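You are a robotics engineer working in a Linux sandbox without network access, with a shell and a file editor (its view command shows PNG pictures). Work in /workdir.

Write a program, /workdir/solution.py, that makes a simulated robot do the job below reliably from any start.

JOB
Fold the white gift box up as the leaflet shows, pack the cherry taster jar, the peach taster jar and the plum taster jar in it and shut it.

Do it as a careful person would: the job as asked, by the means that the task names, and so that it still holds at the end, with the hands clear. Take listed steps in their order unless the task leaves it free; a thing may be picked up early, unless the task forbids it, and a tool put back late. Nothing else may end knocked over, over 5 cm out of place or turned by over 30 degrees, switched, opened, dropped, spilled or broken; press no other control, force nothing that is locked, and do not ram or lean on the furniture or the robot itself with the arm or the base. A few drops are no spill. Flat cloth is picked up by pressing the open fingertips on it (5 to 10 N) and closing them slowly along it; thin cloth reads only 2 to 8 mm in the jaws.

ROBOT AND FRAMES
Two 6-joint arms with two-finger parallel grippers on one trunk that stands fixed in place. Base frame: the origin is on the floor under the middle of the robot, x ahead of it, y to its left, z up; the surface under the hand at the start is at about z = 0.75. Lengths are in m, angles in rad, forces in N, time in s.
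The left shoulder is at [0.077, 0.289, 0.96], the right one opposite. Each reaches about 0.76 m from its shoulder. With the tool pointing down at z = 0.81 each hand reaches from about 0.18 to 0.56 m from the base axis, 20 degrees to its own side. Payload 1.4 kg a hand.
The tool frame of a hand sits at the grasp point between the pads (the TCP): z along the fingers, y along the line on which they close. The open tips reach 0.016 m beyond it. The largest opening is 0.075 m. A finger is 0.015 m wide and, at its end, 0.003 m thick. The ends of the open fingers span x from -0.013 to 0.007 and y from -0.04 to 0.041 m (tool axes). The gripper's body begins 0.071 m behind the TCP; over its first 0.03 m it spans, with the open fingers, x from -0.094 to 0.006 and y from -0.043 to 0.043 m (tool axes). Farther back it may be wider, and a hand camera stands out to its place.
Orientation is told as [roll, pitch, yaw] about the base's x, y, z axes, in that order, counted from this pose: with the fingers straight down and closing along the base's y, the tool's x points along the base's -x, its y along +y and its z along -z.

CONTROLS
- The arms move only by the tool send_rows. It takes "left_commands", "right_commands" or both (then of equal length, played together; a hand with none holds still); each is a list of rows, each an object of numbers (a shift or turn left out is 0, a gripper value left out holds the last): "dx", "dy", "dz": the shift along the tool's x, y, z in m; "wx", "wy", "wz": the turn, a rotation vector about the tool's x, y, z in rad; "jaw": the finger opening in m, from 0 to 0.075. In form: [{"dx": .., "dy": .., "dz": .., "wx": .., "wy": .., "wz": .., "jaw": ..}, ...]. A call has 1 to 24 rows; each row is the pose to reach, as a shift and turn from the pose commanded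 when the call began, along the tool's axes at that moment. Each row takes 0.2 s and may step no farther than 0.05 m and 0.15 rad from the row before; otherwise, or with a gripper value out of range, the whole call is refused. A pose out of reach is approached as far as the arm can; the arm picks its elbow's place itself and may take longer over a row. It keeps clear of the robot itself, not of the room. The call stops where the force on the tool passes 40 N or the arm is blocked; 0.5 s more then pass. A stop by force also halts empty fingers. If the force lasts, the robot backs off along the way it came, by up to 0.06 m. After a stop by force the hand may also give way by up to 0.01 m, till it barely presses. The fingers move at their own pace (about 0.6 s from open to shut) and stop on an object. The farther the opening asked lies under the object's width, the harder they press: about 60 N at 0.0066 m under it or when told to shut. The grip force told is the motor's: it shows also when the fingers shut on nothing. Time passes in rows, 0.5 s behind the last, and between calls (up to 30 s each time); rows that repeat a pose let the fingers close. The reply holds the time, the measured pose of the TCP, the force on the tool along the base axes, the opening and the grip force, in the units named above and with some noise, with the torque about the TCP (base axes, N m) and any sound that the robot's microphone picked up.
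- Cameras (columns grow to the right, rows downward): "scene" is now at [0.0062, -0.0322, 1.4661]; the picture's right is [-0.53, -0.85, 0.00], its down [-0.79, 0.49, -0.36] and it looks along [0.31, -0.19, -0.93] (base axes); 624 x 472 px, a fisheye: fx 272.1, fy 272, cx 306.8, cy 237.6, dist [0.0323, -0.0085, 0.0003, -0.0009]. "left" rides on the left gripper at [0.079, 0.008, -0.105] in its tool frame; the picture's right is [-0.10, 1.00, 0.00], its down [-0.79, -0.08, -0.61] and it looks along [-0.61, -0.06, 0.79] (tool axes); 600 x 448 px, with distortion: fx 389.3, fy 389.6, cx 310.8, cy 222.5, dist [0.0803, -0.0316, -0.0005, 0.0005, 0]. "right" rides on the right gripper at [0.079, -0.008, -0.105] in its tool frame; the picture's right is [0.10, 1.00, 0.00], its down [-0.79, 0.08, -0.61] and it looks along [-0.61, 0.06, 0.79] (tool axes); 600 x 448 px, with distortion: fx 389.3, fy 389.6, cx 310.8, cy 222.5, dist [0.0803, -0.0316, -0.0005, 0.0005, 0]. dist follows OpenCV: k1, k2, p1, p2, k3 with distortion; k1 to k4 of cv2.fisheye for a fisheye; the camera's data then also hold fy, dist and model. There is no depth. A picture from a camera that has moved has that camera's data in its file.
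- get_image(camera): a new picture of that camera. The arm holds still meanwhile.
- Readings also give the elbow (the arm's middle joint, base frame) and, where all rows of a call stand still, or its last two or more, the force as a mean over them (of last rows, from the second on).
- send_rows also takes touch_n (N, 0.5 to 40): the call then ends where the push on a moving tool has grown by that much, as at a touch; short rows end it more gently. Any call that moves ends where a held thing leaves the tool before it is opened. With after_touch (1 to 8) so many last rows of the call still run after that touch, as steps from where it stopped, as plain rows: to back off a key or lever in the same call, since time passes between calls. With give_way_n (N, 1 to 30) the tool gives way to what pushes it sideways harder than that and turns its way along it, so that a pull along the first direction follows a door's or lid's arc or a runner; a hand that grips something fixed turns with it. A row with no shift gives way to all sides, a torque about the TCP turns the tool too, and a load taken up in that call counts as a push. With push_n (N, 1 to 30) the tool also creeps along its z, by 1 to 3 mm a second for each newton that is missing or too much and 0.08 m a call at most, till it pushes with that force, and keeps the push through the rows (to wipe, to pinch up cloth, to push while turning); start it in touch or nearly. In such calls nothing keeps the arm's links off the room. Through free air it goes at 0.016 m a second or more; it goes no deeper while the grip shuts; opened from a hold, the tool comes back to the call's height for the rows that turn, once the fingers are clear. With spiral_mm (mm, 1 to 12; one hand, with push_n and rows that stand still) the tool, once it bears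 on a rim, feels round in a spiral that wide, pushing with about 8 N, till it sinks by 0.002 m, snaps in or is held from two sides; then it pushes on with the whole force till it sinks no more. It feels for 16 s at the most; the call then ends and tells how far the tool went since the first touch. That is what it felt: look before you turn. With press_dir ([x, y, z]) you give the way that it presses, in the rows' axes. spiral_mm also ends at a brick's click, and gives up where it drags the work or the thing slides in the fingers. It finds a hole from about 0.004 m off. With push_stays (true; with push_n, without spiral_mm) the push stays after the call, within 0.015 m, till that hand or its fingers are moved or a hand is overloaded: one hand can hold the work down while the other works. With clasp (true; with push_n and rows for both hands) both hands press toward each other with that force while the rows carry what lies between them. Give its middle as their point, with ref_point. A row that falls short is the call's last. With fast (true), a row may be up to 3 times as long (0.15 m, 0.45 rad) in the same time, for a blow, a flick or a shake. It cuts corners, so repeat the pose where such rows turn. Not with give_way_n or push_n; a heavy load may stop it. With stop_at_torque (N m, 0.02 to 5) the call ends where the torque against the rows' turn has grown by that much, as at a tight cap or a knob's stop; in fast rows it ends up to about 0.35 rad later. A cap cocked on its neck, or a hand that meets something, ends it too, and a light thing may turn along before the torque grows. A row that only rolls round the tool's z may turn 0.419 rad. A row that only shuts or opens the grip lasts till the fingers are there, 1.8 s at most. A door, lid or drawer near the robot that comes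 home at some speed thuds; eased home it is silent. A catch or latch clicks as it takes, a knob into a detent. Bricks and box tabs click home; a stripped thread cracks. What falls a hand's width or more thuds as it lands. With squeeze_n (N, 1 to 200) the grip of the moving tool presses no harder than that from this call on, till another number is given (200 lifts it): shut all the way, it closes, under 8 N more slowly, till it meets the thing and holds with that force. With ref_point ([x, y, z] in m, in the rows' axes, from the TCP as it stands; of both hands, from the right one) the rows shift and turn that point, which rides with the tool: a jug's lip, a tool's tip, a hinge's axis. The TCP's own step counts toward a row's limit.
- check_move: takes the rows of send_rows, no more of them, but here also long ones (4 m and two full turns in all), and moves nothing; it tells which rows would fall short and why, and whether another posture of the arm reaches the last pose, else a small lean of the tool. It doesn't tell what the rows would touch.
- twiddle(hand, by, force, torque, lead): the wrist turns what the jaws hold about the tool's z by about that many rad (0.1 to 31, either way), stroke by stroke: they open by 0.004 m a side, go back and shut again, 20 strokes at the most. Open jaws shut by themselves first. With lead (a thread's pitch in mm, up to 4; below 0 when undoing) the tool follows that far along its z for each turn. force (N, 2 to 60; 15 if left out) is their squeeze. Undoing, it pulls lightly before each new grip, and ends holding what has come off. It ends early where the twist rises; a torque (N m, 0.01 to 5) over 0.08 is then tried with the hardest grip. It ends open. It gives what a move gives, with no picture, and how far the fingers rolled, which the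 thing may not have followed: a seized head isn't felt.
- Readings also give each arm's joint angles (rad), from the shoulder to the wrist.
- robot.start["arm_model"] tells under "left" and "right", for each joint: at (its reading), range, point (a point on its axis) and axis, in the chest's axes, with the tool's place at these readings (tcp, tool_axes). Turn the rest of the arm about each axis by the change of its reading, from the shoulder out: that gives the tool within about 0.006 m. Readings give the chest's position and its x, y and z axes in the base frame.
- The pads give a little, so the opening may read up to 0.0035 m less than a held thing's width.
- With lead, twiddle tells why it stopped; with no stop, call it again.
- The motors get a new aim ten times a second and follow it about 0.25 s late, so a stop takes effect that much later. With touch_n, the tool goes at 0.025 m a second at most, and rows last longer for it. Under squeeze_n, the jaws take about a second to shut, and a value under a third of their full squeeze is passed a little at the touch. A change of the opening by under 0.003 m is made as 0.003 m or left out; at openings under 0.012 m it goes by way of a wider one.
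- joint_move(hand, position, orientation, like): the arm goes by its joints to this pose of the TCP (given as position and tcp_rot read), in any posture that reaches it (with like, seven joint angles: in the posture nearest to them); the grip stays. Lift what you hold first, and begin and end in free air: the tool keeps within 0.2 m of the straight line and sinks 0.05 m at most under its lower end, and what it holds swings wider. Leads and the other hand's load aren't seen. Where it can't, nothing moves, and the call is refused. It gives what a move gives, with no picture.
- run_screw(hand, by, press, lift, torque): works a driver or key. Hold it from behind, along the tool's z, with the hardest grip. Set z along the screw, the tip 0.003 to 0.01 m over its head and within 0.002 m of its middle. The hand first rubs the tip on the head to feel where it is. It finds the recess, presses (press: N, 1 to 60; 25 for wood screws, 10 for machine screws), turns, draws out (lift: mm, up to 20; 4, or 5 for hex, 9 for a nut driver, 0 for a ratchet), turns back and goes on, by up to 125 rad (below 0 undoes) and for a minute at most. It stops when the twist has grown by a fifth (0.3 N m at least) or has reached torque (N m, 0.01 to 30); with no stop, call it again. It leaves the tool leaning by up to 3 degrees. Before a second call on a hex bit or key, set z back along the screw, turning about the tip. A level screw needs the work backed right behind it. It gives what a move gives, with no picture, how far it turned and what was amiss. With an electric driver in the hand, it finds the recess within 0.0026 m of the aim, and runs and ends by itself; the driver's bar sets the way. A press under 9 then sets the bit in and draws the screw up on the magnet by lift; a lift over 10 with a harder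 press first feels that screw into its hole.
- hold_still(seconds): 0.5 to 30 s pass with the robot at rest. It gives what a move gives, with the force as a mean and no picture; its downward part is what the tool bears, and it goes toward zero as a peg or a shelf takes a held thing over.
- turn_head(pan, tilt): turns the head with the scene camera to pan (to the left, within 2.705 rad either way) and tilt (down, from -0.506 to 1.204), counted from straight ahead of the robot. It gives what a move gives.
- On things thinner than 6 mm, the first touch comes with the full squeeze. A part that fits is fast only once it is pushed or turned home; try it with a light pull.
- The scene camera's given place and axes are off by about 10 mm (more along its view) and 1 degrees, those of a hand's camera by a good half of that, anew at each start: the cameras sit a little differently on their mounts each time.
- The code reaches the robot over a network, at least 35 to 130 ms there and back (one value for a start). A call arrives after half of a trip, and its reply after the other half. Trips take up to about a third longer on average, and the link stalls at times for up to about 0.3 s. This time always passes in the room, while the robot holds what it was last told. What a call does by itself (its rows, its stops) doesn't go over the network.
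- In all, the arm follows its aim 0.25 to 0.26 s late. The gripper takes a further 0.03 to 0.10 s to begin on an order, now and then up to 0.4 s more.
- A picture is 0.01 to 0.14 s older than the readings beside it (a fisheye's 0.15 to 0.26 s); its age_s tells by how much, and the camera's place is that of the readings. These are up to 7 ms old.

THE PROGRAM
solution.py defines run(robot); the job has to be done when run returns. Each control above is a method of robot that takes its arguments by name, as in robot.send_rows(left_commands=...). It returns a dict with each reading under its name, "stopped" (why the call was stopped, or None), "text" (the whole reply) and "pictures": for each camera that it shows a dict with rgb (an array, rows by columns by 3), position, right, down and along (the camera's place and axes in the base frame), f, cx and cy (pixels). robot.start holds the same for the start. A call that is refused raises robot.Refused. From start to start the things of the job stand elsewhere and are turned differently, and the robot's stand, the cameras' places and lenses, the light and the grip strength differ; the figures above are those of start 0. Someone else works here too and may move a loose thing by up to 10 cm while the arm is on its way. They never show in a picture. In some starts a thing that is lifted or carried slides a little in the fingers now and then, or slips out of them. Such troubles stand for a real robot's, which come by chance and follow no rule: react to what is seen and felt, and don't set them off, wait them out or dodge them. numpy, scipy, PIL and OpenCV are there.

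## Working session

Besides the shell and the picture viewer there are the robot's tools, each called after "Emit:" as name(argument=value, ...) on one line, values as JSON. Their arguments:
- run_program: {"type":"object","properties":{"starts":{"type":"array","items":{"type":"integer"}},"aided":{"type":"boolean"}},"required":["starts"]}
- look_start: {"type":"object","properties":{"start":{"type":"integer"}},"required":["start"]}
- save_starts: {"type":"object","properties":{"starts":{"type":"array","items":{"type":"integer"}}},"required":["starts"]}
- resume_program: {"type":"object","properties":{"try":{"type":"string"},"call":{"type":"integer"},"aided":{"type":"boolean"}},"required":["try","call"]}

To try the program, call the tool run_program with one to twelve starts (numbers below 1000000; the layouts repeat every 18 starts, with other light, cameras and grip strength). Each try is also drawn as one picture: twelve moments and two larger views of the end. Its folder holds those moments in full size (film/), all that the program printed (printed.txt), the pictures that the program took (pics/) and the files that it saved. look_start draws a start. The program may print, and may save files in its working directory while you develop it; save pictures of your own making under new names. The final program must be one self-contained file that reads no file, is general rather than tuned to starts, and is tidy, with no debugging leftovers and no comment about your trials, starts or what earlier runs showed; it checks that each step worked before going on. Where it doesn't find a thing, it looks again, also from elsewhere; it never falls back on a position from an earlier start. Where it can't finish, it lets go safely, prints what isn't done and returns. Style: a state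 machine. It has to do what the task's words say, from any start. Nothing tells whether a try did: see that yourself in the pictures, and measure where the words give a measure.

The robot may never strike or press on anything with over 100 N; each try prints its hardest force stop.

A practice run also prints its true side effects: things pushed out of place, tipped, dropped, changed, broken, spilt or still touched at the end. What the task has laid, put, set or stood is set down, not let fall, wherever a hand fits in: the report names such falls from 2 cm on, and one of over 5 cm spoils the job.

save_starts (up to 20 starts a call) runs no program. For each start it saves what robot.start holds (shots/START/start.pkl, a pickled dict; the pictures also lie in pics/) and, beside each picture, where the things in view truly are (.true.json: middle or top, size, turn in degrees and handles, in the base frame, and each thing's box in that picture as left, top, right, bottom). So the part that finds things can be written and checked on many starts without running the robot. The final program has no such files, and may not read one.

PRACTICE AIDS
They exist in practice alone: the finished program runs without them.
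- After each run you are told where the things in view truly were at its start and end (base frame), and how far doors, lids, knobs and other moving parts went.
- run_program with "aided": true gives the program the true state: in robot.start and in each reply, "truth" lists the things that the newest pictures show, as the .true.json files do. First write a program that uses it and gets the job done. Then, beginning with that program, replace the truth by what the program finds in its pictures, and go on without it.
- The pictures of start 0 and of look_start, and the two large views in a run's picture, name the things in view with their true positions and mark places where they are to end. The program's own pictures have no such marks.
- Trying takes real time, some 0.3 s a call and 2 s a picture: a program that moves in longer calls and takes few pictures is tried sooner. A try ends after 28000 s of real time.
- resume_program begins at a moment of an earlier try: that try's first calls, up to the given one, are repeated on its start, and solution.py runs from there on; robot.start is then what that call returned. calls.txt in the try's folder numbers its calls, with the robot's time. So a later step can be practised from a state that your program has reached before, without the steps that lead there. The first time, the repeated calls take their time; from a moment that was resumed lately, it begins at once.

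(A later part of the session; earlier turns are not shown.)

```bash
cd /workdir && cat src/motions.py
```

```text
# ---------------------------------------------------------------- motions of one hand at the box

LEAN, ROLL = (-1.0, 1.0), (-4.0, 4.0)
TURN = [LEAN, LEAN, ROLL]
HOVER = 7 * MM
READY, HOLD, WORK, LEAVE = 0, 10, 20, 30
WINGS = ("wing", 1), ("wing", -1)


def raised(T, height):
    return shifted(T, height * EZ)


class Motion:
    """A family of ways for a hand: the bounds of its numbers and, for given numbers, its keys, flaws and rooms."""
    laden = False

    def flaws(self, *numbers):
        return []

    def rooms(self, *numbers):
        return []

    def strain(self, *all_keys):
        return []


def inside(names, x, y):
    """How far, in millimetres, a place on the flat blank lies within one of some panels."""
    return -np.min([PANELS[INDEX[name]].beyond(np.array([x, y]) * MM) for name in names], 0) / MM


class Press(Motion):
    """The shut fingertips push a panel down: a lying one on the table, or one whose outer face is up on what bears it."""

    def __init__(self, box, panel, xs, ys, force, lying=True):
        self.now, self.box, self.panel, self.force = box.local(), box.flat(panel if lying else "floor"), panel, force
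        self.height, self.narrow = (7 if lying else -4), panel[0] == "top"
        self.bounds = [xs, ys] + TURN

    def keys(self, x, y, *turned):
        R = tool_turn(*turned)
        T = placed(R, self.box.spot(self.panel, x, y, self.height))
        touch = raised(placed(R, self.now.spot(self.panel, x, y, self.height)), MM)
        above = backed(touch, 35 * MM)
        return [Key(HOLD, above, 0, self.now), Key(HOLD, touch, 0, self.now, rest=2 * self.narrow),
                Key(HOLD + 1, T, 0, self.box, self.force, speed=0.06, rest=2), Key(LEAVE, T, 0, None), Key(LEAVE, above, 0, None)]

    def flaws(self, x, y, lean_x, lean_y, roll):
        return [1.5 * lean_x, 1.5 * lean_y] + [5 * lean_x, 3 * lean_y, 4 * np.sin(roll)] * self.narrow

    def strain(self, held, work=()):
        """How the other hand's push tends to spin the box about this hold."""
        return [np.cross(apply(key.T, TIP) - apply(held[2].T, TIP), key.force)[..., 2] / (12 * MM * norm(self.force)) for key in work]


class Drag(Motion):
    """One of two hands that press lightly on the lying card and slide it over the table; they go on by what it lags behind them."""
    LAG = 12 * MM

    def __init__(self, box, stops):
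        self.now, self.box, self.stops = box.local(), box.flat(), stops
        self.lying = [p.name for p, corners in zip(PANELS, self.box.corners()) if corners[:, 2].max() < CARD]
        self.bounds = [(-0.21, 0.21), (-0.1, 0.25)] + TURN * 2

    def keys(self, x, y, *turned):
        start, end = np.array(turned[:3]), np.array(turned[3:])
        tips = [rotate(stop, vec(x, y, HOVER)) + stop[:3, 3] for stop in self.stops]
        length = norm(np.diff(tips, axis=0)).sum(0)[..., None]
        tips.append(tips[-1] + unit(tips[-1] - tips[-2]) * length * (0.12 + self.LAG / (length + self.LAG)))
        poses = [placed(tool_turn(*start + t * (end - start)), tip) for t, tip in zip(np.linspace(0, 1, len(tips)), tips)]
        boxes = [self.box.at(stop) for stop in self.stops + self.stops[-1:]]
        keys = [Key(READY, backed(poses[0], 50 * MM), 0, self.now), Key(HOLD, poses[0], 0, boxes[0], -8 * EZ, speed=0.06, rest=1)]
        for T, box, way in zip(poses[1:], boxes[1:], np.diff(tips, axis=0)):
            keys.append(Key(WORK, T, 0, box, 2 * way / (norm(way)[..., None] + 5 * MM) - 8 * EZ, speed=0.07))
        return keys + [Key(WORK, T, 0, box, -5 * EZ, rest=1), Key(LEAVE, T, 0, box), Key(LEAVE, backed(T, 50 * MM), 0, box)]

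    def flaws(self, x, y, *turned):
        return [turned[i] for i in (0, 1, 3, 4)] + [0.5 * (turned[2] - turned[5])]

    def rooms(self, x, y, *turned):
        return [inside(self.lying, x / MM, y / MM) / 9]

    def strain(self, one, other):
        return [np.minimum(norm(apply(one[1].T, TIP) - apply(other[1].T, TIP)) - 0.21, 0) / 0.03]


class Pry(Motion):
    """A finger's pad pushes against the front wall's cut edge and lifts it by friction, turning the floor about the back crease."""
    JAW, LEAN = 40 * MM, 9 * DEG

    def __init__(self, box, push):
        self.states, self.push = [box.folded({"back": a}).flat("back") for a in (0, 10, 21, 32, 44)], push
        self.bounds = [(-78, 78), (0.02, 0.25), (-1, 1)]

    def keys(self, x, heel, flip):
        R, pad = tool_turn(heel * np.sign(flip), self.LEAN, np.pi * (flip < 0)), vec(0, -np.sign(flip) * self.JAW / 2, TIP[2])
        at = lambda box, beyond: placed(R, box.spot("front", x, -112.4 - beyond, 0) + HOVER * EZ, pad)
        flat, last, touched = self.states[0], self.states[-1], ("front",)
        outside, edge = at(flat, 12), at(flat, 0)
        keys = [Key(WORK, raised(outside, 30 * MM), self.JAW, flat), Key(WORK, outside, self.JAW, flat, -4.5 * EZ, speed=0.06, rest=1),
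                Key(WORK, edge, self.JAW, flat, [0, 5, -6], touched, speed=0.04),
                Key(WORK, edge, self.JAW, flat, [0, self.push, -5], touched, speed=0.04)]
        keys += [Key(WORK, at(box, 0), self.JAW, box, rotate(box.T, [0, self.push, -0.5]), touched, speed=0.04) for box in self.states[1:]]
        return keys + [Key(WORK, at(last, 12), self.JAW, last, speed=0.08)]

    def flaws(self, x, heel, flip):
        return [5 * (heel - 0.1)]

    def rooms(self, x, heel, flip):
        return [(abs(x) - 14) / 7]


class Sweep(Motion):
    """The shut fingertips push on a panel's outer face and turn it about its crease."""

    def __init__(self, box, crease, start, end, angle, press=1.0, touched=(), early=False):
        self.now, self.box, self.crease, self.press = box.local(), box.flat(), crease, press
        self.early, self.touched = early, (crease,) + touched
        first = max(box[crease] + 5, 25)
        self.states = [self.box.folded({crease: a}) for a in np.linspace(first, angle, int((angle - first) / 36) + 2)]
        self.bounds = start + TURN + end + TURN

    def keys(self, *numbers):
        k = INDEX[self.crease]
        start, end = np.array(numbers[:5]), np.array(numbers[5:])
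        keys = self.entry(*start)
        for box, t in zip(self.states, np.linspace(0, 1, len(self.states))):
            x, y, *turned = np.r_[start[:2] + t * t * (end - start)[:2], start[2:] + t * (end - start)[2:]]
            R, normal, out = tool_turn(*turned), box.frames[k, :3, 2], rotate(box.frames[k], PANELS[k].out)
            wedge = np.clip(-R[..., 2] @ normal, 0, 0.7)[..., None]
            push = PANELS[k].moment / ((vec(x, y, 0) * MM - PANELS[k].pivot) @ PANELS[k].out)[..., None]
            T = placed(R, box.spot(self.crease, x, y, -4))
            stage = HOLD + 1 if self.early and t == 0 else WORK
            keys.append(Key(stage, T, 0, box, push * (normal - wedge * out) * (1 if t else 0.6), self.touched, speed=0.08))
        return keys + [Key(WORK, T, 0, box, normal * push * self.press, self.touched, rest=5, dwell=12 * (self.press > 1)),
                       Key(WORK, backed(T, 20 * MM), 0, box, touched=self.touched), Key(WORK, backed(T, 75 * MM), 0, box)]

    def entry(self, x, y, *turned):
        """The way behind the panel, along the fingers."""
        box, stage = (self.now, READY) if self.early else (self.box, WORK)
        R = tool_turn(*turned)
        inside = box.spot(self.crease, x, y, -18)
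        inside[..., 2] = np.maximum(inside[..., 2], HOVER)
        T = placed(R, inside)
        return [Key(stage, backed(T, 50 * MM), 0, box), Key(stage, backed(T, 20 * MM), 0, box, speed=0.08), Key(stage, T, 0, box, speed=0.08)]

    def flaws(self, *numbers):
        return [0.5 * (a - b) for a, b in zip(numbers[2:5], numbers[7:])]

    def rooms(self, *numbers):
        start, end = np.array(numbers[:2]), np.array(numbers[5:7])
        notch = [(x * np.sign(start[0]) - 14) / 8 for x in (start[0], end[0])] * (self.crease == "front")
        return notch + [inside(self.touched, *start + t * (end - start)) / 4 + 1 * (t > 0) for t in np.linspace(0, 1, 5)]


class Stroke(Motion):
    """The shut fingertips lead an ear round, low down and near its end, where its wall yields least."""
    LEVER = 40

    def __init__(self, box, ear, angle):
        self.box, self.ear = box.flat(), ear
        self.states = [self.box.folded({ear: a}) for a in np.linspace(box[ear] + 5, angle, int((angle - box[ear]) / 28) + 2)]
        self.bounds = [(11, 24)] + TURN * 2

    def keys(self, height, *turned):
        k, start, end = INDEX[self.ear], np.array(turned[:3]), np.array(turned[3:])
        x, y = self.ear[1] * (89.6 + self.LEVER), np.sign(PANELS[k].outline[0, 1]) * (51.5 + height)
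        at = lambda box, t, gap: placed(tool_turn(*start + t * (end - start)), box.spot(self.ear, x, y, -gap))
        T, touch = at(self.box, 0, 17), dict(touched=(self.ear,), depth=12 * MM, speed=0.07)
        keys = [Key(WORK, backed(T, 60 * MM), 0, self.box), Key(WORK, backed(T, 25 * MM), 0, self.box, **touch), Key(WORK, T, 0, self.box, **touch)]
        for box, t in zip(self.states, np.linspace(0, 1, len(self.states))):
            T, push = at(box, t, 6), box.frames[k, :3, 2] * PANELS[k].moment / (self.LEVER * MM)
            keys.append(Key(WORK, T, 0, box, push * min(0.4 + 3 * t, 1), **touch))
        away = at(box, 1, 10)
        return keys + [Key(WORK, T, 0, box, push, rest=2, **touch), Key(WORK, away, 0, box, **touch), Key(WORK, raised(away, 30 * MM), 0, box, **touch),
                       Key(WORK, raised(away, 65 * MM), 0, box)]

    def flaws(self, height, *turned):
        return [(height - 14) / 8] + [0.4 * (a - b) for a, b in zip(turned[:3], turned[3:])]


class Pinch(Motion):
    """The fingers take a panel by its faces and lead it through some states of the box.

    Each stop is a state, a force, the point where that acts (None: at the fingers) and how long to stay.
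    In a double wall, further panels lie behind the one that is taken.
    """
    OPEN, REACH = 26 * MM, 85 * MM

    def __init__(self, box, panels, xs, ys, ways, stops, holds=False, behind=()):
        self.now, self.panels, self.stops, self.holds, self.behind = box.local(), panels, stops, holds, behind
        self.bounds = [xs, ys, ways, (-1, 1)]

    def keys(self, x, y, way, flip):
        along, across = vec(np.cos(way), np.sin(way), 0), vec(0, 0, np.sign(flip))
        grip = pose(np.stack([np.cross(across, along), across, along], -1), vec(x, y, 4.7 if self.behind else 1.5) * MM)
        at = lambda box: box.frames[INDEX[self.panels[0]]] @ grip
        held = dict(touched=self.panels + self.behind, depth=self.REACH)
        T, stage = at(self.now), HOLD if self.holds else WORK
        keys = [Key(stage, backed(T, 65 * MM), self.OPEN, self.now), Key(stage, T, self.OPEN, self.now, speed=0.08, rest=1),
                Key(stage, T, 0, self.now, **held, rest=5, squeeze_n=40)]
        for box, force, point, dwell in self.stops:
            T = at(box)
            torque = np.zeros(3) if point is None else np.cross(point - apply(T, TIP), force)
            keys.append(Key(stage, T, 0, box, force, **held, torque=torque, speed=0.12, dwell=dwell))
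        keys += [Key(LEAVE, T, 0, None, **held, speed=0.12)] * self.holds
        return keys + [Key(LEAVE, T, self.OPEN, None, rest=2), Key(LEAVE, backed(T, 65 * MM), self.OPEN, None)]

    def flaws(self, x, y, way, flip):
        return [0.5 * (way - np.mean(self.bounds[2]))]

    def rooms(self, x, y, way, flip):
        return [inside(self.panels, x + d * np.cos(way), y + d * np.sin(way)) / 5 for d in (-8, 12)] + [(abs(x) - 14) / 7] * ("front" in self.panels)


class Roll(Motion):
    """One finger raises a side flap and rolls it over; the other comes down outside it, and the two work its tab into the slot."""
    # Outer wall, wall top and inner wall; the opening; the push along the flap's normal and downward.
    WAY = [((60, 10, 10), 14 * MM, 2.0, 0), ((88, 13, 13), 45 * MM, 2.2, 0), ((90, 30, 22), WIDE, 4.0, 0), ((90, 48, 32), WIDE, 3.5, 1),
           ((90, 60, 45), WIDE, 0, 4.5), ((90, 68, 52), 46 * MM, 0, 4.5), ((90, 80, 65), 30 * MM, 0, 4)]

    def __init__(self, box, side):
        self.box, self.side = box.flat(), side
        self.flap = [(name, side) for name in ("outer", "top", "inner")]
        self.ears = {(name, side): 90 for name in ("front ear", "back ear")}
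        self.touch = dict(touched=self.flap + list(self.ears), speed=0.06, persist=3)
        self.deep = dict(self.touch, depth=85 * MM)
        self.curl = sum(box[name] for name in self.flap)
        self.states = [self.state(step[0]) for step in self.WAY]
        self.pushed, self.jammed, self.shut = map(self.state, [(78, 50, 60), (90, 95, 63), (90, 80, 100)])
        self.bounds = [(-25, 25), (-0.2, 0.7), (-0.9, 0.9), (-0.8, 0.8), (-1, 1)]

    def state(self, angles):
        return self.box.folded({**dict(zip(self.flap, angles)), **self.ears})

    def keys(self, y, lean, first, last, flip):
        s = self.side
        turned = lambda lean, t: turn(vec(0, s * lean, 0)) @ tool_turn(0, first + t * (last - first), np.sign(flip) * np.pi / 2)
        pad = lambda jaw: vec(0, s * np.sign(flip) * jaw / 2, TIP[2])

        def on_flap(box, jaw, t, gap):
            angle = max(sum(box[name] for name in self.flap), 105) * DEG
            along, normal = vec(s * np.cos(angle), 0, np.sin(angle)), vec(-s * np.sin(angle), 0, np.cos(angle))
            tip = box.spot(self.flap[2], s * 221, y, 0) - 19 * MM * along - gap * MM * normal
            return placed(turned(lean * (1 - t), t), tip, pad(jaw)), normal

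        def behind_wall(box, lean, gap):
            return placed(turned(lean, 1), box.spot(self.flap[0], s * 148, y, -gap), -pad(62 * MM) + 2 * TIP)

        T, keys, begin = placed(turned(0, 1), vec(s * 90, y, 13) * MM), [], len(self.WAY)
        if self.curl < 85:
            jaw, begin = self.WAY[0][1], 0
            start = on_flap(self.box, jaw, 0, 22)[0]
            keys = [Key(WORK, raised(start, 45 * MM), jaw, self.box), Key(WORK, start, jaw, self.box),
                    Key(WORK, on_flap(self.box, jaw, 0, 5)[0], jaw, self.box, **self.touch)]
        elif self.curl < 245:
            start, begin = behind_wall(self.box, 0.65, 9), 5
            keys = [Key(WORK, backed(start, 50 * MM), 62 * MM, self.box), Key(WORK, start, 62 * MM, self.box, **self.touch),
                    Key(WORK, behind_wall(self.pushed, 0.35, 0), 62 * MM, self.pushed, -2 * s * EX, **self.touch)]
        for i, (box, (_, jaw, push, down)) in list(enumerate(zip(self.states, self.WAY)))[begin:]:
            pushed, normal = on_flap(box, jaw, min(i / 4, 1), 3 * (i < 4))
            keys.append(Key(WORK, pushed, jaw, box, push * normal - down * EZ, **(self.touch if i < 4 else self.deep)))
        clear = Key(WORK, backed(T, 85 * MM), 24 * MM, self.shut)
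        if keys:
            keys.append(Key(WORK, shifted(T, -s * 9 * MM * EX), 30 * MM, self.jammed, -6 * EZ, **self.deep, rest=3))
        return (keys or [clear, Key(WORK, T, 24 * MM, self.shut, **self.deep)]) + self.clinch(T) + [clear]

    def clinch(self, T):
        """Squeeze the tab over its slot, hold it there lightly so that it can sink, and rub the inner wall down."""
        key = lambda T, jaw, down, rest, **more: Key(WORK, T, jaw * MM, self.shut, -down * EZ, **self.deep, rest=rest, **more)
        tilted, couple = placed(turn(-self.side * 3 * DEG * EY) @ T[..., :3, :3], apply(T, TIP)), -self.side * 0.3 * EY
        high = raised(T, 8 * MM)
        rub = [key(high, 20, 0, 1), key(high, 9, 0, 5), key(T, 9, 8, 2)]
        return [key(T, 0, 1, 9, squeeze_n=30), key(raised(tilted, 6 * MM), 13, 0, 4, torque=couple),
                key(tilted, 13, 3.5, 3, torque=couple)] + 3 * rub + [key(T, 24, 0, 1)]

    def flaws(self, y, lean, first, last, flip):
        return [y / 15, lean, first - last, last]


class Ferry(Motion):
    """The fingers take a standing jar from its sides and stand it on the box's floor; either half may be left out."""
    HOLD_AT = 27 * MM

    def __init__(self, box, source, target, lean=(0, 0.6)):
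        self.box, self.source, self.target = box.flat().folded({"lid": min(box["lid"], -5)}), source, target
        self.laden = source is None
        self.bounds = [lean, ROLL, (-0.15, 0.15), (0, 0.14), (-1, 1)]

    def keys(self, lean, first, last, tip, flip):
        def grasp(foot, roll, tip=0):
            R = turn(vec(tip, 0, 0)) @ turn(vec(0, 0, roll))
            return placed(R @ tool_turn(lean, 0, 0), foot + rotate(R, self.HOLD_AT * EZ), 3 * MM * EZ)

        keys, held = [], 2 * JAR_RADIUS
        if self.source is not None:
            T = grasp(self.source, first)
            keys += [Key(WORK, raised(T, 50 * MM), WIDE, self.box), Key(WORK, T, WIDE, self.box, speed=0.08, rest=2),
                     Key(WORK, T, 0, self.box, gap=held, rest=6, squeeze_n=35), Key(WORK, raised(T, 50 * MM), 0, self.box, gap=held, speed=0.08)]
            for key in keys:
                key.fixed = True
        if self.target is not None:
            T = grasp(self.target, last + np.pi * (flip < 0), tip)
            keys += [Key(WORK, raised(T, 80 * MM), 0, self.box, gap=held), Key(WORK, raised(T, 18 * MM), 0, self.box, gap=held, speed=0.08),
                     Key(WORK, raised(T, MM), 0, self.box, gap=held, speed=0.03),
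                     Key(WORK, T, 0, self.box, -2.5 * EZ, gap=held, speed=0.03, rest=2), Key(WORK, T, held + 10 * MM, self.box, speed=0.03, rest=3),
                     Key(WORK, raised(T, 70 * MM), held + 10 * MM, self.box, speed=0.08)]
        return keys

    def flaws(self, lean, first, last, tip, flip):
        return [2 * lean, 8 * last, 10 * tip]


class Crimp(Motion):
    """One finger pushes a half-folded flap of the lid over, the other passes behind the lid, and the two squeeze the crease."""
    # The lid's lean and the flap's angle; the finger's lever; the spare opening; the push.
    TUCK_WAY = [(13, 72, 39, 33, 4), (17, 98, 39, 18, 4.5), (17, 118, 37, 0, 5)]
    WING_WAY = [(7, 88, 27, 25, 3.5), (7, 108, 26, 10, 5), (7, 125, 26, 0, 5), (7, 143, 27, -1, 3)]

    def __init__(self, box, flap, most=None):
        self.box, self.flap = box.flat(), flap
        self.panel, self.side = PANELS[INDEX[flap]], flap != "tuck" and flap[1]
        self.way = (self.WING_WAY + [(7, most, 28, -1.5, 1.5)] if self.side else self.TUCK_WAY)[int(box[flap] > 75):]
        self.push = vec(-0.85 * self.side, 0.15, -0.25) if self.side else -EZ
        place, lean = ((160, 178), sorted((-0.5 * self.side, -1.5 * self.side))) if self.side else ((-45, 45), (-0.7, 0.7))
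        self.bounds = [place, lean, (-0.4, 0.4), (-0.3, 0.3), (-1, 1)]

    def keys(self, place, lean_x, lean_y, roll, flip):
        R = tool_turn(lean_x, lean_y, roll) @ turn(vec(0, 0, np.pi * (flip < 0)))

        def at(box, lever, jaw, gap):
            x, y, _ = np.moveaxis(self.panel.pivot / MM + lever * self.panel.out + np.multiply.outer(place, abs(self.panel.axis)), -1, 0)
            return placed(R, box.spot(self.flap, x, y, -gap), vec(0, -np.sign(flip) * jaw / 2, TIP[2]))

        touch = dict(touched=("lid", self.flap), depth=60 * MM, speed=0.06, squeeze_n=20, persist=3)
        T = at(self.box, self.way[0][2], WIDE, 7)
        keys = [Key(WORK, backed(T, 45 * MM), WIDE, self.box), Key(WORK, T, WIDE, self.box, **touch)]
        for step in self.way:
            lid, angle, lever, spare, push = step
            box, jaw = self.box.folded({"lid": lid, self.flap: angle}), (lever * np.sin(angle * DEG) + 3.5 + spare) * MM
            T = at(box, lever, jaw, 1)
            keys.append(Key(WORK, T, jaw, box, push * self.push, **touch, rest=3 * (angle > 90), dwell=8 * (step is self.way[-1])))
        box = self.box.folded({self.flap: 0.6 * angle})
        T = at(box, lever, WIDE, 9)
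        return keys + [Key(WORK, T, WIDE, box, **touch, rest=2), Key(WORK, backed(T, 55 * MM), WIDE, box)]

    def flaws(self, place, lean_x, lean_y, roll, flip):
        return [(place - np.mean(self.bounds[0])) / np.ptp(self.bounds[0]) * 2, 3 * (lean_x + self.side), 4 * lean_y, 6 * roll]


class Shut(Motion):
    """The fingers squeeze the tuck toward the lid, lead it in behind the front wall and let it go; one of them pushes the lid down."""
    # Lid and tuck; for the fingers on the tuck and on the lid, the distance from the ridge and from the card; the push forward and down.
    WAY = [(13, 88, (41, 1), (4, 22), 0, 3), (18, 108, (41, 1), (22, 9), 0.3, 4.3), (23, 120, (40, 0), (33, 0), 0.5, 4.5),
           (38, 121, (40, 0), (35, 0), 0.5, 4.5), (52, 121, (40, 0), (36, 0), 0.3, 4), (62, 120, (39, 0), (36, 0), 0, 4),
           (70, 104, (22, 4), (36, 1), 0, 4.5), (78, 96, (8, 20), (36, 1), 0, 6), (90, 90, (3, 24), (36, 1), 0, 11)]

    def __init__(self, box):
        self.box, self.tucked = box.flat(), box["lid"] > 58 and box["lid"] + box["tuck"] > 160
        self.bounds = [(-40, 40), (-0.9, 0.9), (-0.9, 0.9), (-1, 1)]

    def keys(self, x, first_lean, last_lean, flip):
        def at(box, front, back, t):
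            behind = box.spot("lid", x, 211.4 - back[0], -back[1])
            across = box.spot("tuck", x, 211.4 + front[0], -front[1]) - behind
            jaw, slope = np.minimum(norm(across), WIDE), np.arctan2(-across[..., 2], -across[..., 1])
            R = turn(vec(slope, 0, 0)) @ tool_turn(first_lean + t * (last_lean - first_lean), 0, 0) @ turn(vec(0, 0, np.pi * (flip < 0)))
            return placed(R, behind + across / 2), jaw

        def state(lid, tuck):
            wings = {("wing", s): max(self.box["wing", s], min(45 + lid, 88)) for s in (1, -1)}
            return self.box.folded({"lid": max(lid, self.box["lid"]), "tuck": tuck, **wings})

        touch = dict(touched=("lid", "tuck"), depth=45 * MM, speed=0.06, squeeze_n=25, persist=3)
        T, jaw = at(self.box, (0, 20), (36, 8), 1) if self.tucked else at(self.box, (40, 7), (-18, 30), 0)
        keys = [Key(WORK, backed(T, 45 * MM), jaw, self.box), Key(WORK, T, jaw, self.box, **touch)]
        for i, (lid, tuck, front, back, ahead, down) in list(enumerate(self.WAY))[7 * self.tucked:]:
            box = state(lid, tuck)
            T, jaw = at(box, front, back, min(i / 5, 1))
            keys.append(Key(WORK, T, jaw, box, vec(0, -ahead, -down), **touch, rest=3 * (i in (1, 2, 5)), dwell=15 * (lid == 90)))
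        return keys + [Key(WORK, raised(T, 4 * MM), jaw, box, **touch), Key(WORK, raised(T, 60 * MM), jaw, box)]

    def flaws(self, x, first_lean, last_lean, flip):
        return [x / 20, 2 * first_lean, 2 * last_lean, 2 * (first_lean - last_lean)]
```

```bash
cd /workdir && cat src/jobs.py src/step.py
```

```text
LID_PARTS = ("lid", "tuck") + WINGS
ALONG_WALL = (-80, 80)


def pry_job(box):
    return Press(box, "back", ALONG_WALL, (60, 100), vec(0, -3, -21)), Pry(box, 10.5)


def pried(box, front):
    """The flat box as it will lie after prying, its front wall at an angle."""
    lifted = box.folded({"back": 9, "front": front}).flat("back")
    return lifted.at(box.seat() @ lifted.T)


def raise_front_job(box):
    return (Press(box, "floor", ALONG_WALL, (-25, 10), vec(0, -2, -21)),
            Sweep(box, "front", [ALONG_WALL, (-105, -98)], [ALONG_WALL, (-102, -98)], 70, early=True))


def raise_back_job(box):
    return (Press(box, "floor", ALONG_WALL, (-30, 20), -20 * EZ),
            Sweep(box, "back", [(-100, 100), (170, 258)], [(-75, 75), (140, 250)], 110, touched=LID_PARTS))


def crease_back_job(box):
    stops = []
    for back, lid, along, down in ((80, 2, 0.7, 3), (105, 2, 1.3, 5), (130, 2, 0.8, 7.5), (153, -3, 0.3, 10), (125, 0, 0.5, 3), (90, 2, 0, 1)):
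        state = box.flat().folded({"back": back, "lid": lid})
        stops.append((state, vec(0, -along, -down), state.spot("lid", 0, 126, 0), 12 * (down == 10)))
    return (Pinch(box, LID_PARTS, (-110, 110), (180, 210), (-np.pi, 0), stops),)


def crease_front_job(box):
    return (Press(box, "floor", ALONG_WALL, (10, 32) if box.T[2, 2] < 0.99 else (15, 45), vec(0, -3.5, -21)),
            Sweep(box, "front", [ALONG_WALL, (-105, -98)], [ALONG_WALL, (-99, -94)], 168, 2.2))


def ear_job(box, wall, side):
    return Press(box, "floor", ALONG_WALL, (-35, 35), -20 * EZ), Stroke(box, (wall + " ear", side), 160)


def pinch_front(box, states, downs, xs=(-72, 72)):
    stops = [(state, -down * EZ, None, 0) for state, down in zip(states, downs)]
    return (Pinch(box, ("front",), xs, (-92, -80), (0.6, np.pi - 0.6), stops),)


def pinch_side(box, side, states):
    behind = tuple((name, side) for name in ("top", "inner", "front ear", "back ear"))
    ways = np.pi * (side > 0) + np.sort(side * np.array([0.2, -0.8]))
    stops = [(state, -0.5 * EZ, None, 0) for state in states]
    return (Pinch(box, (("outer", side),), sorted((side * 138, side * 144)), (-38, -15), ways, stops, behind=behind),)


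def move_jobs(box, stops):
    """Ways to take the box through some seats: a flat one is dragged, a limp one lifted, a stiff one slid."""
    flat = box.flat()
    if box["back"] < 35:
        return [(Drag(box, stops), Drag(box, stops))]
    if min(box["outer", 1], box["outer", -1]) > 80:
        states = [flat.at(stop) for stop in stops]
        return [pinch_front(box, states, [0.5] * len(stops)), pinch_side(box, 1, states), pinch_side(box, -1, states)]
    states = [flat.at(raised(stop, 28 * MM)) for stop in stops]
    if box["front"] < 60:
        states = [(state, 0 * EZ, None, 0) for state in states] + [(flat.at(stops[-1]), -EZ, None, 0)]
        return [(Pinch(box, LID_PARTS, (-110, 110), (150, 250), (-np.pi, 0), states),)]
    states += [flat.at(stops[-1]).folded({"front": a}) for a in (90, 86)]
    return [pinch_front(box, states, [0] * len(stops) + [1.5, 1.5])]


def tilt_job(box, side):
    outer = ("outer", side)
    angles = list(np.linspace(box[outer], 62, 4)[1:]) + [30]
    states = [box.folded({outer: a, "front": 86}).flat(outer) for a in angles] + [box.folded({outer: 30, "front": a}).flat() for a in (90, 86)]
    return pinch_front(box, states, [3.5, 4, 4.5, 1, 1, 1], sorted((side * 25, side * 72)))


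def roll_job(box, side):
    held = lambda back, lid: box.flat().folded({"back": back, "lid": lid})
    stops = [(held(88, 8), vec(0, -0.5, -2), None, 0), (held(90, -3), vec(0, -2.2, -14), None, 0)]
    return Pinch(box, LID_PARTS, sorted((-side * 80, side * 10)), (135, 197), (-np.pi, 0), stops, holds=True), Roll(held(90, -8), side)


def press_side(box, side, force, ys=(-30, 30)):
    return Press(box, ("top", side), (side * 158.5,) * 2, ys, -force * EZ, lying=False)


def wing_job(box, side):
    wing, flat = ("wing", side), box.flat()
    stops = [(flat.folded({wing: a}), -1.5 * EZ, None, 10 * (a > 110)) for a in (40, 80, 115, 70) if a > min(box[wing], 65)]
    ways = sorted((-np.pi / 2, -np.pi / 2 - side * 1.9))
    return press_side(box, -side, 12), Pinch(box, (wing,), sorted((side * 102, side * 122)), (150, 185), ways, stops)


def tuck_job(box, most=72):
    stops = []
    for lid, tuck in ((13, 20), (16, 45), (16, most), (7, 0.6 * most)):
        state = box.flat().folded({"lid": lid, "tuck": tuck})
        stops += [(state, -3 * (lid > 10) * EZ, None, 10 * (tuck == most))] * int(tuck > min(box["tuck"], 40))
    return (Pinch(box, ("tuck",), (-68, 68), (228, 254), (-np.pi, 0), stops),)


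def crimp_tuck_job(box):
    return (Crimp(box, "tuck"),)


def crimp_wing_job(box, side):
    return press_side(box, -side, 19, (-15, 15)), Crimp(box, ("wing", side), 159 if box["wing", side] < 72 else 165)


def shut_job(box):
    return (Shut(box),)


# ---------------------------------------------------------------- planning a step for one or two hands

class Key:
    """A pose of a hand in the frame of the box's seat, for many candidate plans at once.

    Keys are played by stage; those of two hands in the same stage are played together.
    """

    def __init__(self, stage, T, jaw, box, force=np.zeros(3), touched=(), depth=30 * MM, torque=np.zeros(3), gap=None,
                 speed=0.1, rest=0, **options):
        self.stage, self.T, self.jaw, self.box, self.touched, self.depth = stage, T, jaw, box, touched, depth
        self.force, self.torque = (np.broadcast_to(v, T.shape[:-2] + (3,)) for v in (force, torque))
        self.gap, self.fixed = np.broadcast_to(jaw if gap is None else gap, T.shape[:-2]), False
        self.pace = dict(speed=speed, rest=rest, **options)

    def load(self, seat):
        return np.concatenate([rotate(seat, self.force), rotate(seat, self.torque)], -1)


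def moments(all_keys):
    """The keys in their order; each moment tells for the hands that move which of their keys they go to."""
    order = []
    for stage in sorted({key.stage for keys in all_keys for key in keys}):
        lists = [[(hand, i) for i, key in enumerate(keys) if key.stage == stage] for hand, keys in enumerate(all_keys)]
        order += [dict(pairs) for pairs in zip(*filter(None, lists))]
    return order


class Job:
    """What the hands do in one step, the holding hand first, and the search for the details of their motions.

    A plan is a row of numbers: those of each motion, then the x, y and yaw of the box's seat.
    """

    def __init__(self, cell, *motions):
        self.cell, self.motions = cell, motions
        self.lo, self.hi = np.array([b for m in motions for b in m.bounds], float).T
        self.cuts = np.cumsum([len(m.bounds) for m in motions])

    def keys(self, x):
        """The keys of one plan, or without repetitions those of many."""
        all_keys = [m.keys(*part) for m, part in zip(self.motions, np.split(x.T, self.cuts))]
        if x.ndim > 1:
            all_keys = [list(dict.fromkeys(keys)) for keys in all_keys]
        for key in all_keys[-1]:
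            if key.fixed:
                key.T = inv(on_table(*x.T[-3:])) @ key.T
        return all_keys

    def reach(self, arm, seats, keys):
        """An arm's joint angles at its keys, how far they give there, and the room that is left to its limits."""
        T, load = seats @ np.array([key.T for key in keys]), np.array([key.load(seats) for key in keys])
        q, leeway = arm.solve(T)
        levers = arm.levers(q)
        give = (levers * load[..., None, :]).sum(-1) / STIFFNESS
        lag, tips = norm((levers[..., :3] * give[..., None]).sum(-2)), apply(T, TIP)
        borne = np.where(tips[..., 2] < TABLE + 10 * MM, self.cell.inside_table(tips) / (8 * MM), 9)
        jumps = abs(np.diff(q, axis=0)).max(2) * np.array([[a.fixed == b.fixed] for a, b in zip(keys, keys[1:])])
        return q, give, np.vstack([leeway / 0.07, arm.leeway(q + give) / 0.07, (78 * MM - lag) / (7 * MM), borne, (1.3 - jumps) / 0.25]).T

    def rooms(self, arms, x):
        """All the room that plans leave, and what else speaks against them."""
        seats, all_keys = on_table(*x[:, -3:].T), self.keys(x)
        rooms, centres, now, seen = [], [], {}, set()
        for arm, keys in zip(arms, all_keys):
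            q, give, room = self.reach(arm, seats, keys)
            centres.append(both_balls(arm, q, np.array([key.gap for key in keys]), give))
            rooms += [room, room_around(centres[-1], self.cell.things).min(0)]
        for moment in moments(all_keys):
            for hand, i in moment.items():
                now[hand] = all_keys[hand][i], centres[hand][:, i]
            box = all_keys[hand][i].box or box
            for key, at in now.values():
                if (id(key.T), key.gap.flat[0], id(box)) not in seen:
                    rooms.append(room_at(at[0], box, seats, key.touched, key.depth))
                    seen.add((id(key.T), key.gap.flat[0], id(box)))
            if len(now) == 2:
                rooms.append(room_between(now[0][1], now[1][1]))
        flaws = self.motions[0].strain(*all_keys)
        for m, part in zip(self.motions, np.split(x.T, self.cuts)):
            flaws = flaws + m.flaws(*part)
            rooms += [np.transpose([room]) for room in m.rooms(*part)]
        return np.hstack(rooms), np.transpose(flaws)

    def shortfalls(self, arms, x, lo, hi):
        rooms, flaws = self.rooms(arms, x)
        flaws = np.c_[flaws, (2 * (2 * x - lo - hi) / (hi - lo + 1e-6))[:, -3:]]
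        return np.c_[lack(rooms), flaws, -flaws, self.cell.seat_lack(on_table(*x[:, -3:].T))]

    def guesses(self, arms, lo, hi, count):
        """Random plans that are within easy reach: for each of some seats the best few of many draws for each hand."""
        seats = RANDOM.uniform(lo[-3:], hi[-3:], (400, 3))
        seats = seats[np.argsort(cost_of(self.cell.seat_lack(on_table(*seats.T))))[:40]]
        x = RANDOM.uniform(lo, hi, (1600, len(lo)))
        x[:, -3:] = np.repeat(seats, 40, 0)
        parts, total = [], 0
        for arm, keys, part in zip(arms, self.keys(x), np.split(x, self.cuts, 1)):
            cost = cost_of(lack(self.reach(arm, on_table(*x[:, -3:].T), keys)[2])).reshape(40, 40)
            best = (np.argsort(cost)[:, :5] + 40 * np.arange(40)[:, None]).ravel()
            parts.append(part[best])
            total = total + cost.ravel()[best]
        x = np.hstack(parts + [np.repeat(seats, 5, 0)])[np.argsort(total)[:100]]
        return x[np.argsort(cost_of(self.shortfalls(arms, x, lo, hi)))[:count]]

    def search(self, arms, place, span, rounds, first=None):
        """A plan for these arms, with the box's seat within a span of a place."""
        lo, hi = np.r_[self.lo, place - span], np.r_[self.hi, place + span]
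        x = self.guesses(arms, lo, hi, rounds[0]) if first is None else [np.clip(first, lo, hi)]
        return Choice(self, arms, *descend(lambda x: self.shortfalls(arms, x, lo, hi), x, lo, hi, rounds))

    def best(self, places=None, span=np.zeros(3), effort=2):
        """Search at each place with each arm in each part; search again while the best plan is cramped; then polish it."""
        rounds, arms = [5] * 3 + [3] * 3 + [1] * 3, self.cell.arms
        orders = [order for order in (arms, arms[::-1]) if all(arm.laden == m.laden for arm, m in zip(order, self.motions))]
        trials = [(order, np.array(place), span) for order in orders for place in places or [place_of(self.cell.box.seat())]]
        if not trials:
            raise Trouble("no hand is free")
        found = [self.search(*trial, rounds) for trial in trials]
        for _ in range(effort):
            first = cheapest(*found)
            for i in np.argsort([choice.cost for choice in found])[:2]:
                if first.room < 1 and found[i].cost < 4 * first.cost + 50:
                    found[i] = cheapest(found[i], self.search(*trials[i], rounds))
        i = np.argmin([choice.cost for choice in found])
        return self.search(*trials[i], [1] * 8, found[i].x)

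    def brought_here(self, choice):
        """A plan for another seat, fitted to where the box is."""
        return self.search(choice.arms, place_of(self.cell.box.seat()), np.zeros(3), [1] * 10, choice.x)


def cheapest(*choices):
    return min(choices, key=lambda choice: choice.cost)


class Choice:
    """A job with its details settled."""

    def __init__(self, job, arms, x, cost):
        self.job, self.arms, self.x, self.cost = job, arms, x, cost
        self.room = job.rooms(arms, x[None])[0].min()
        self.seat, self.keys = on_table(*x[-3:]), job.keys(x)
        self.good = self.room > 0.5 and cost < 40
```

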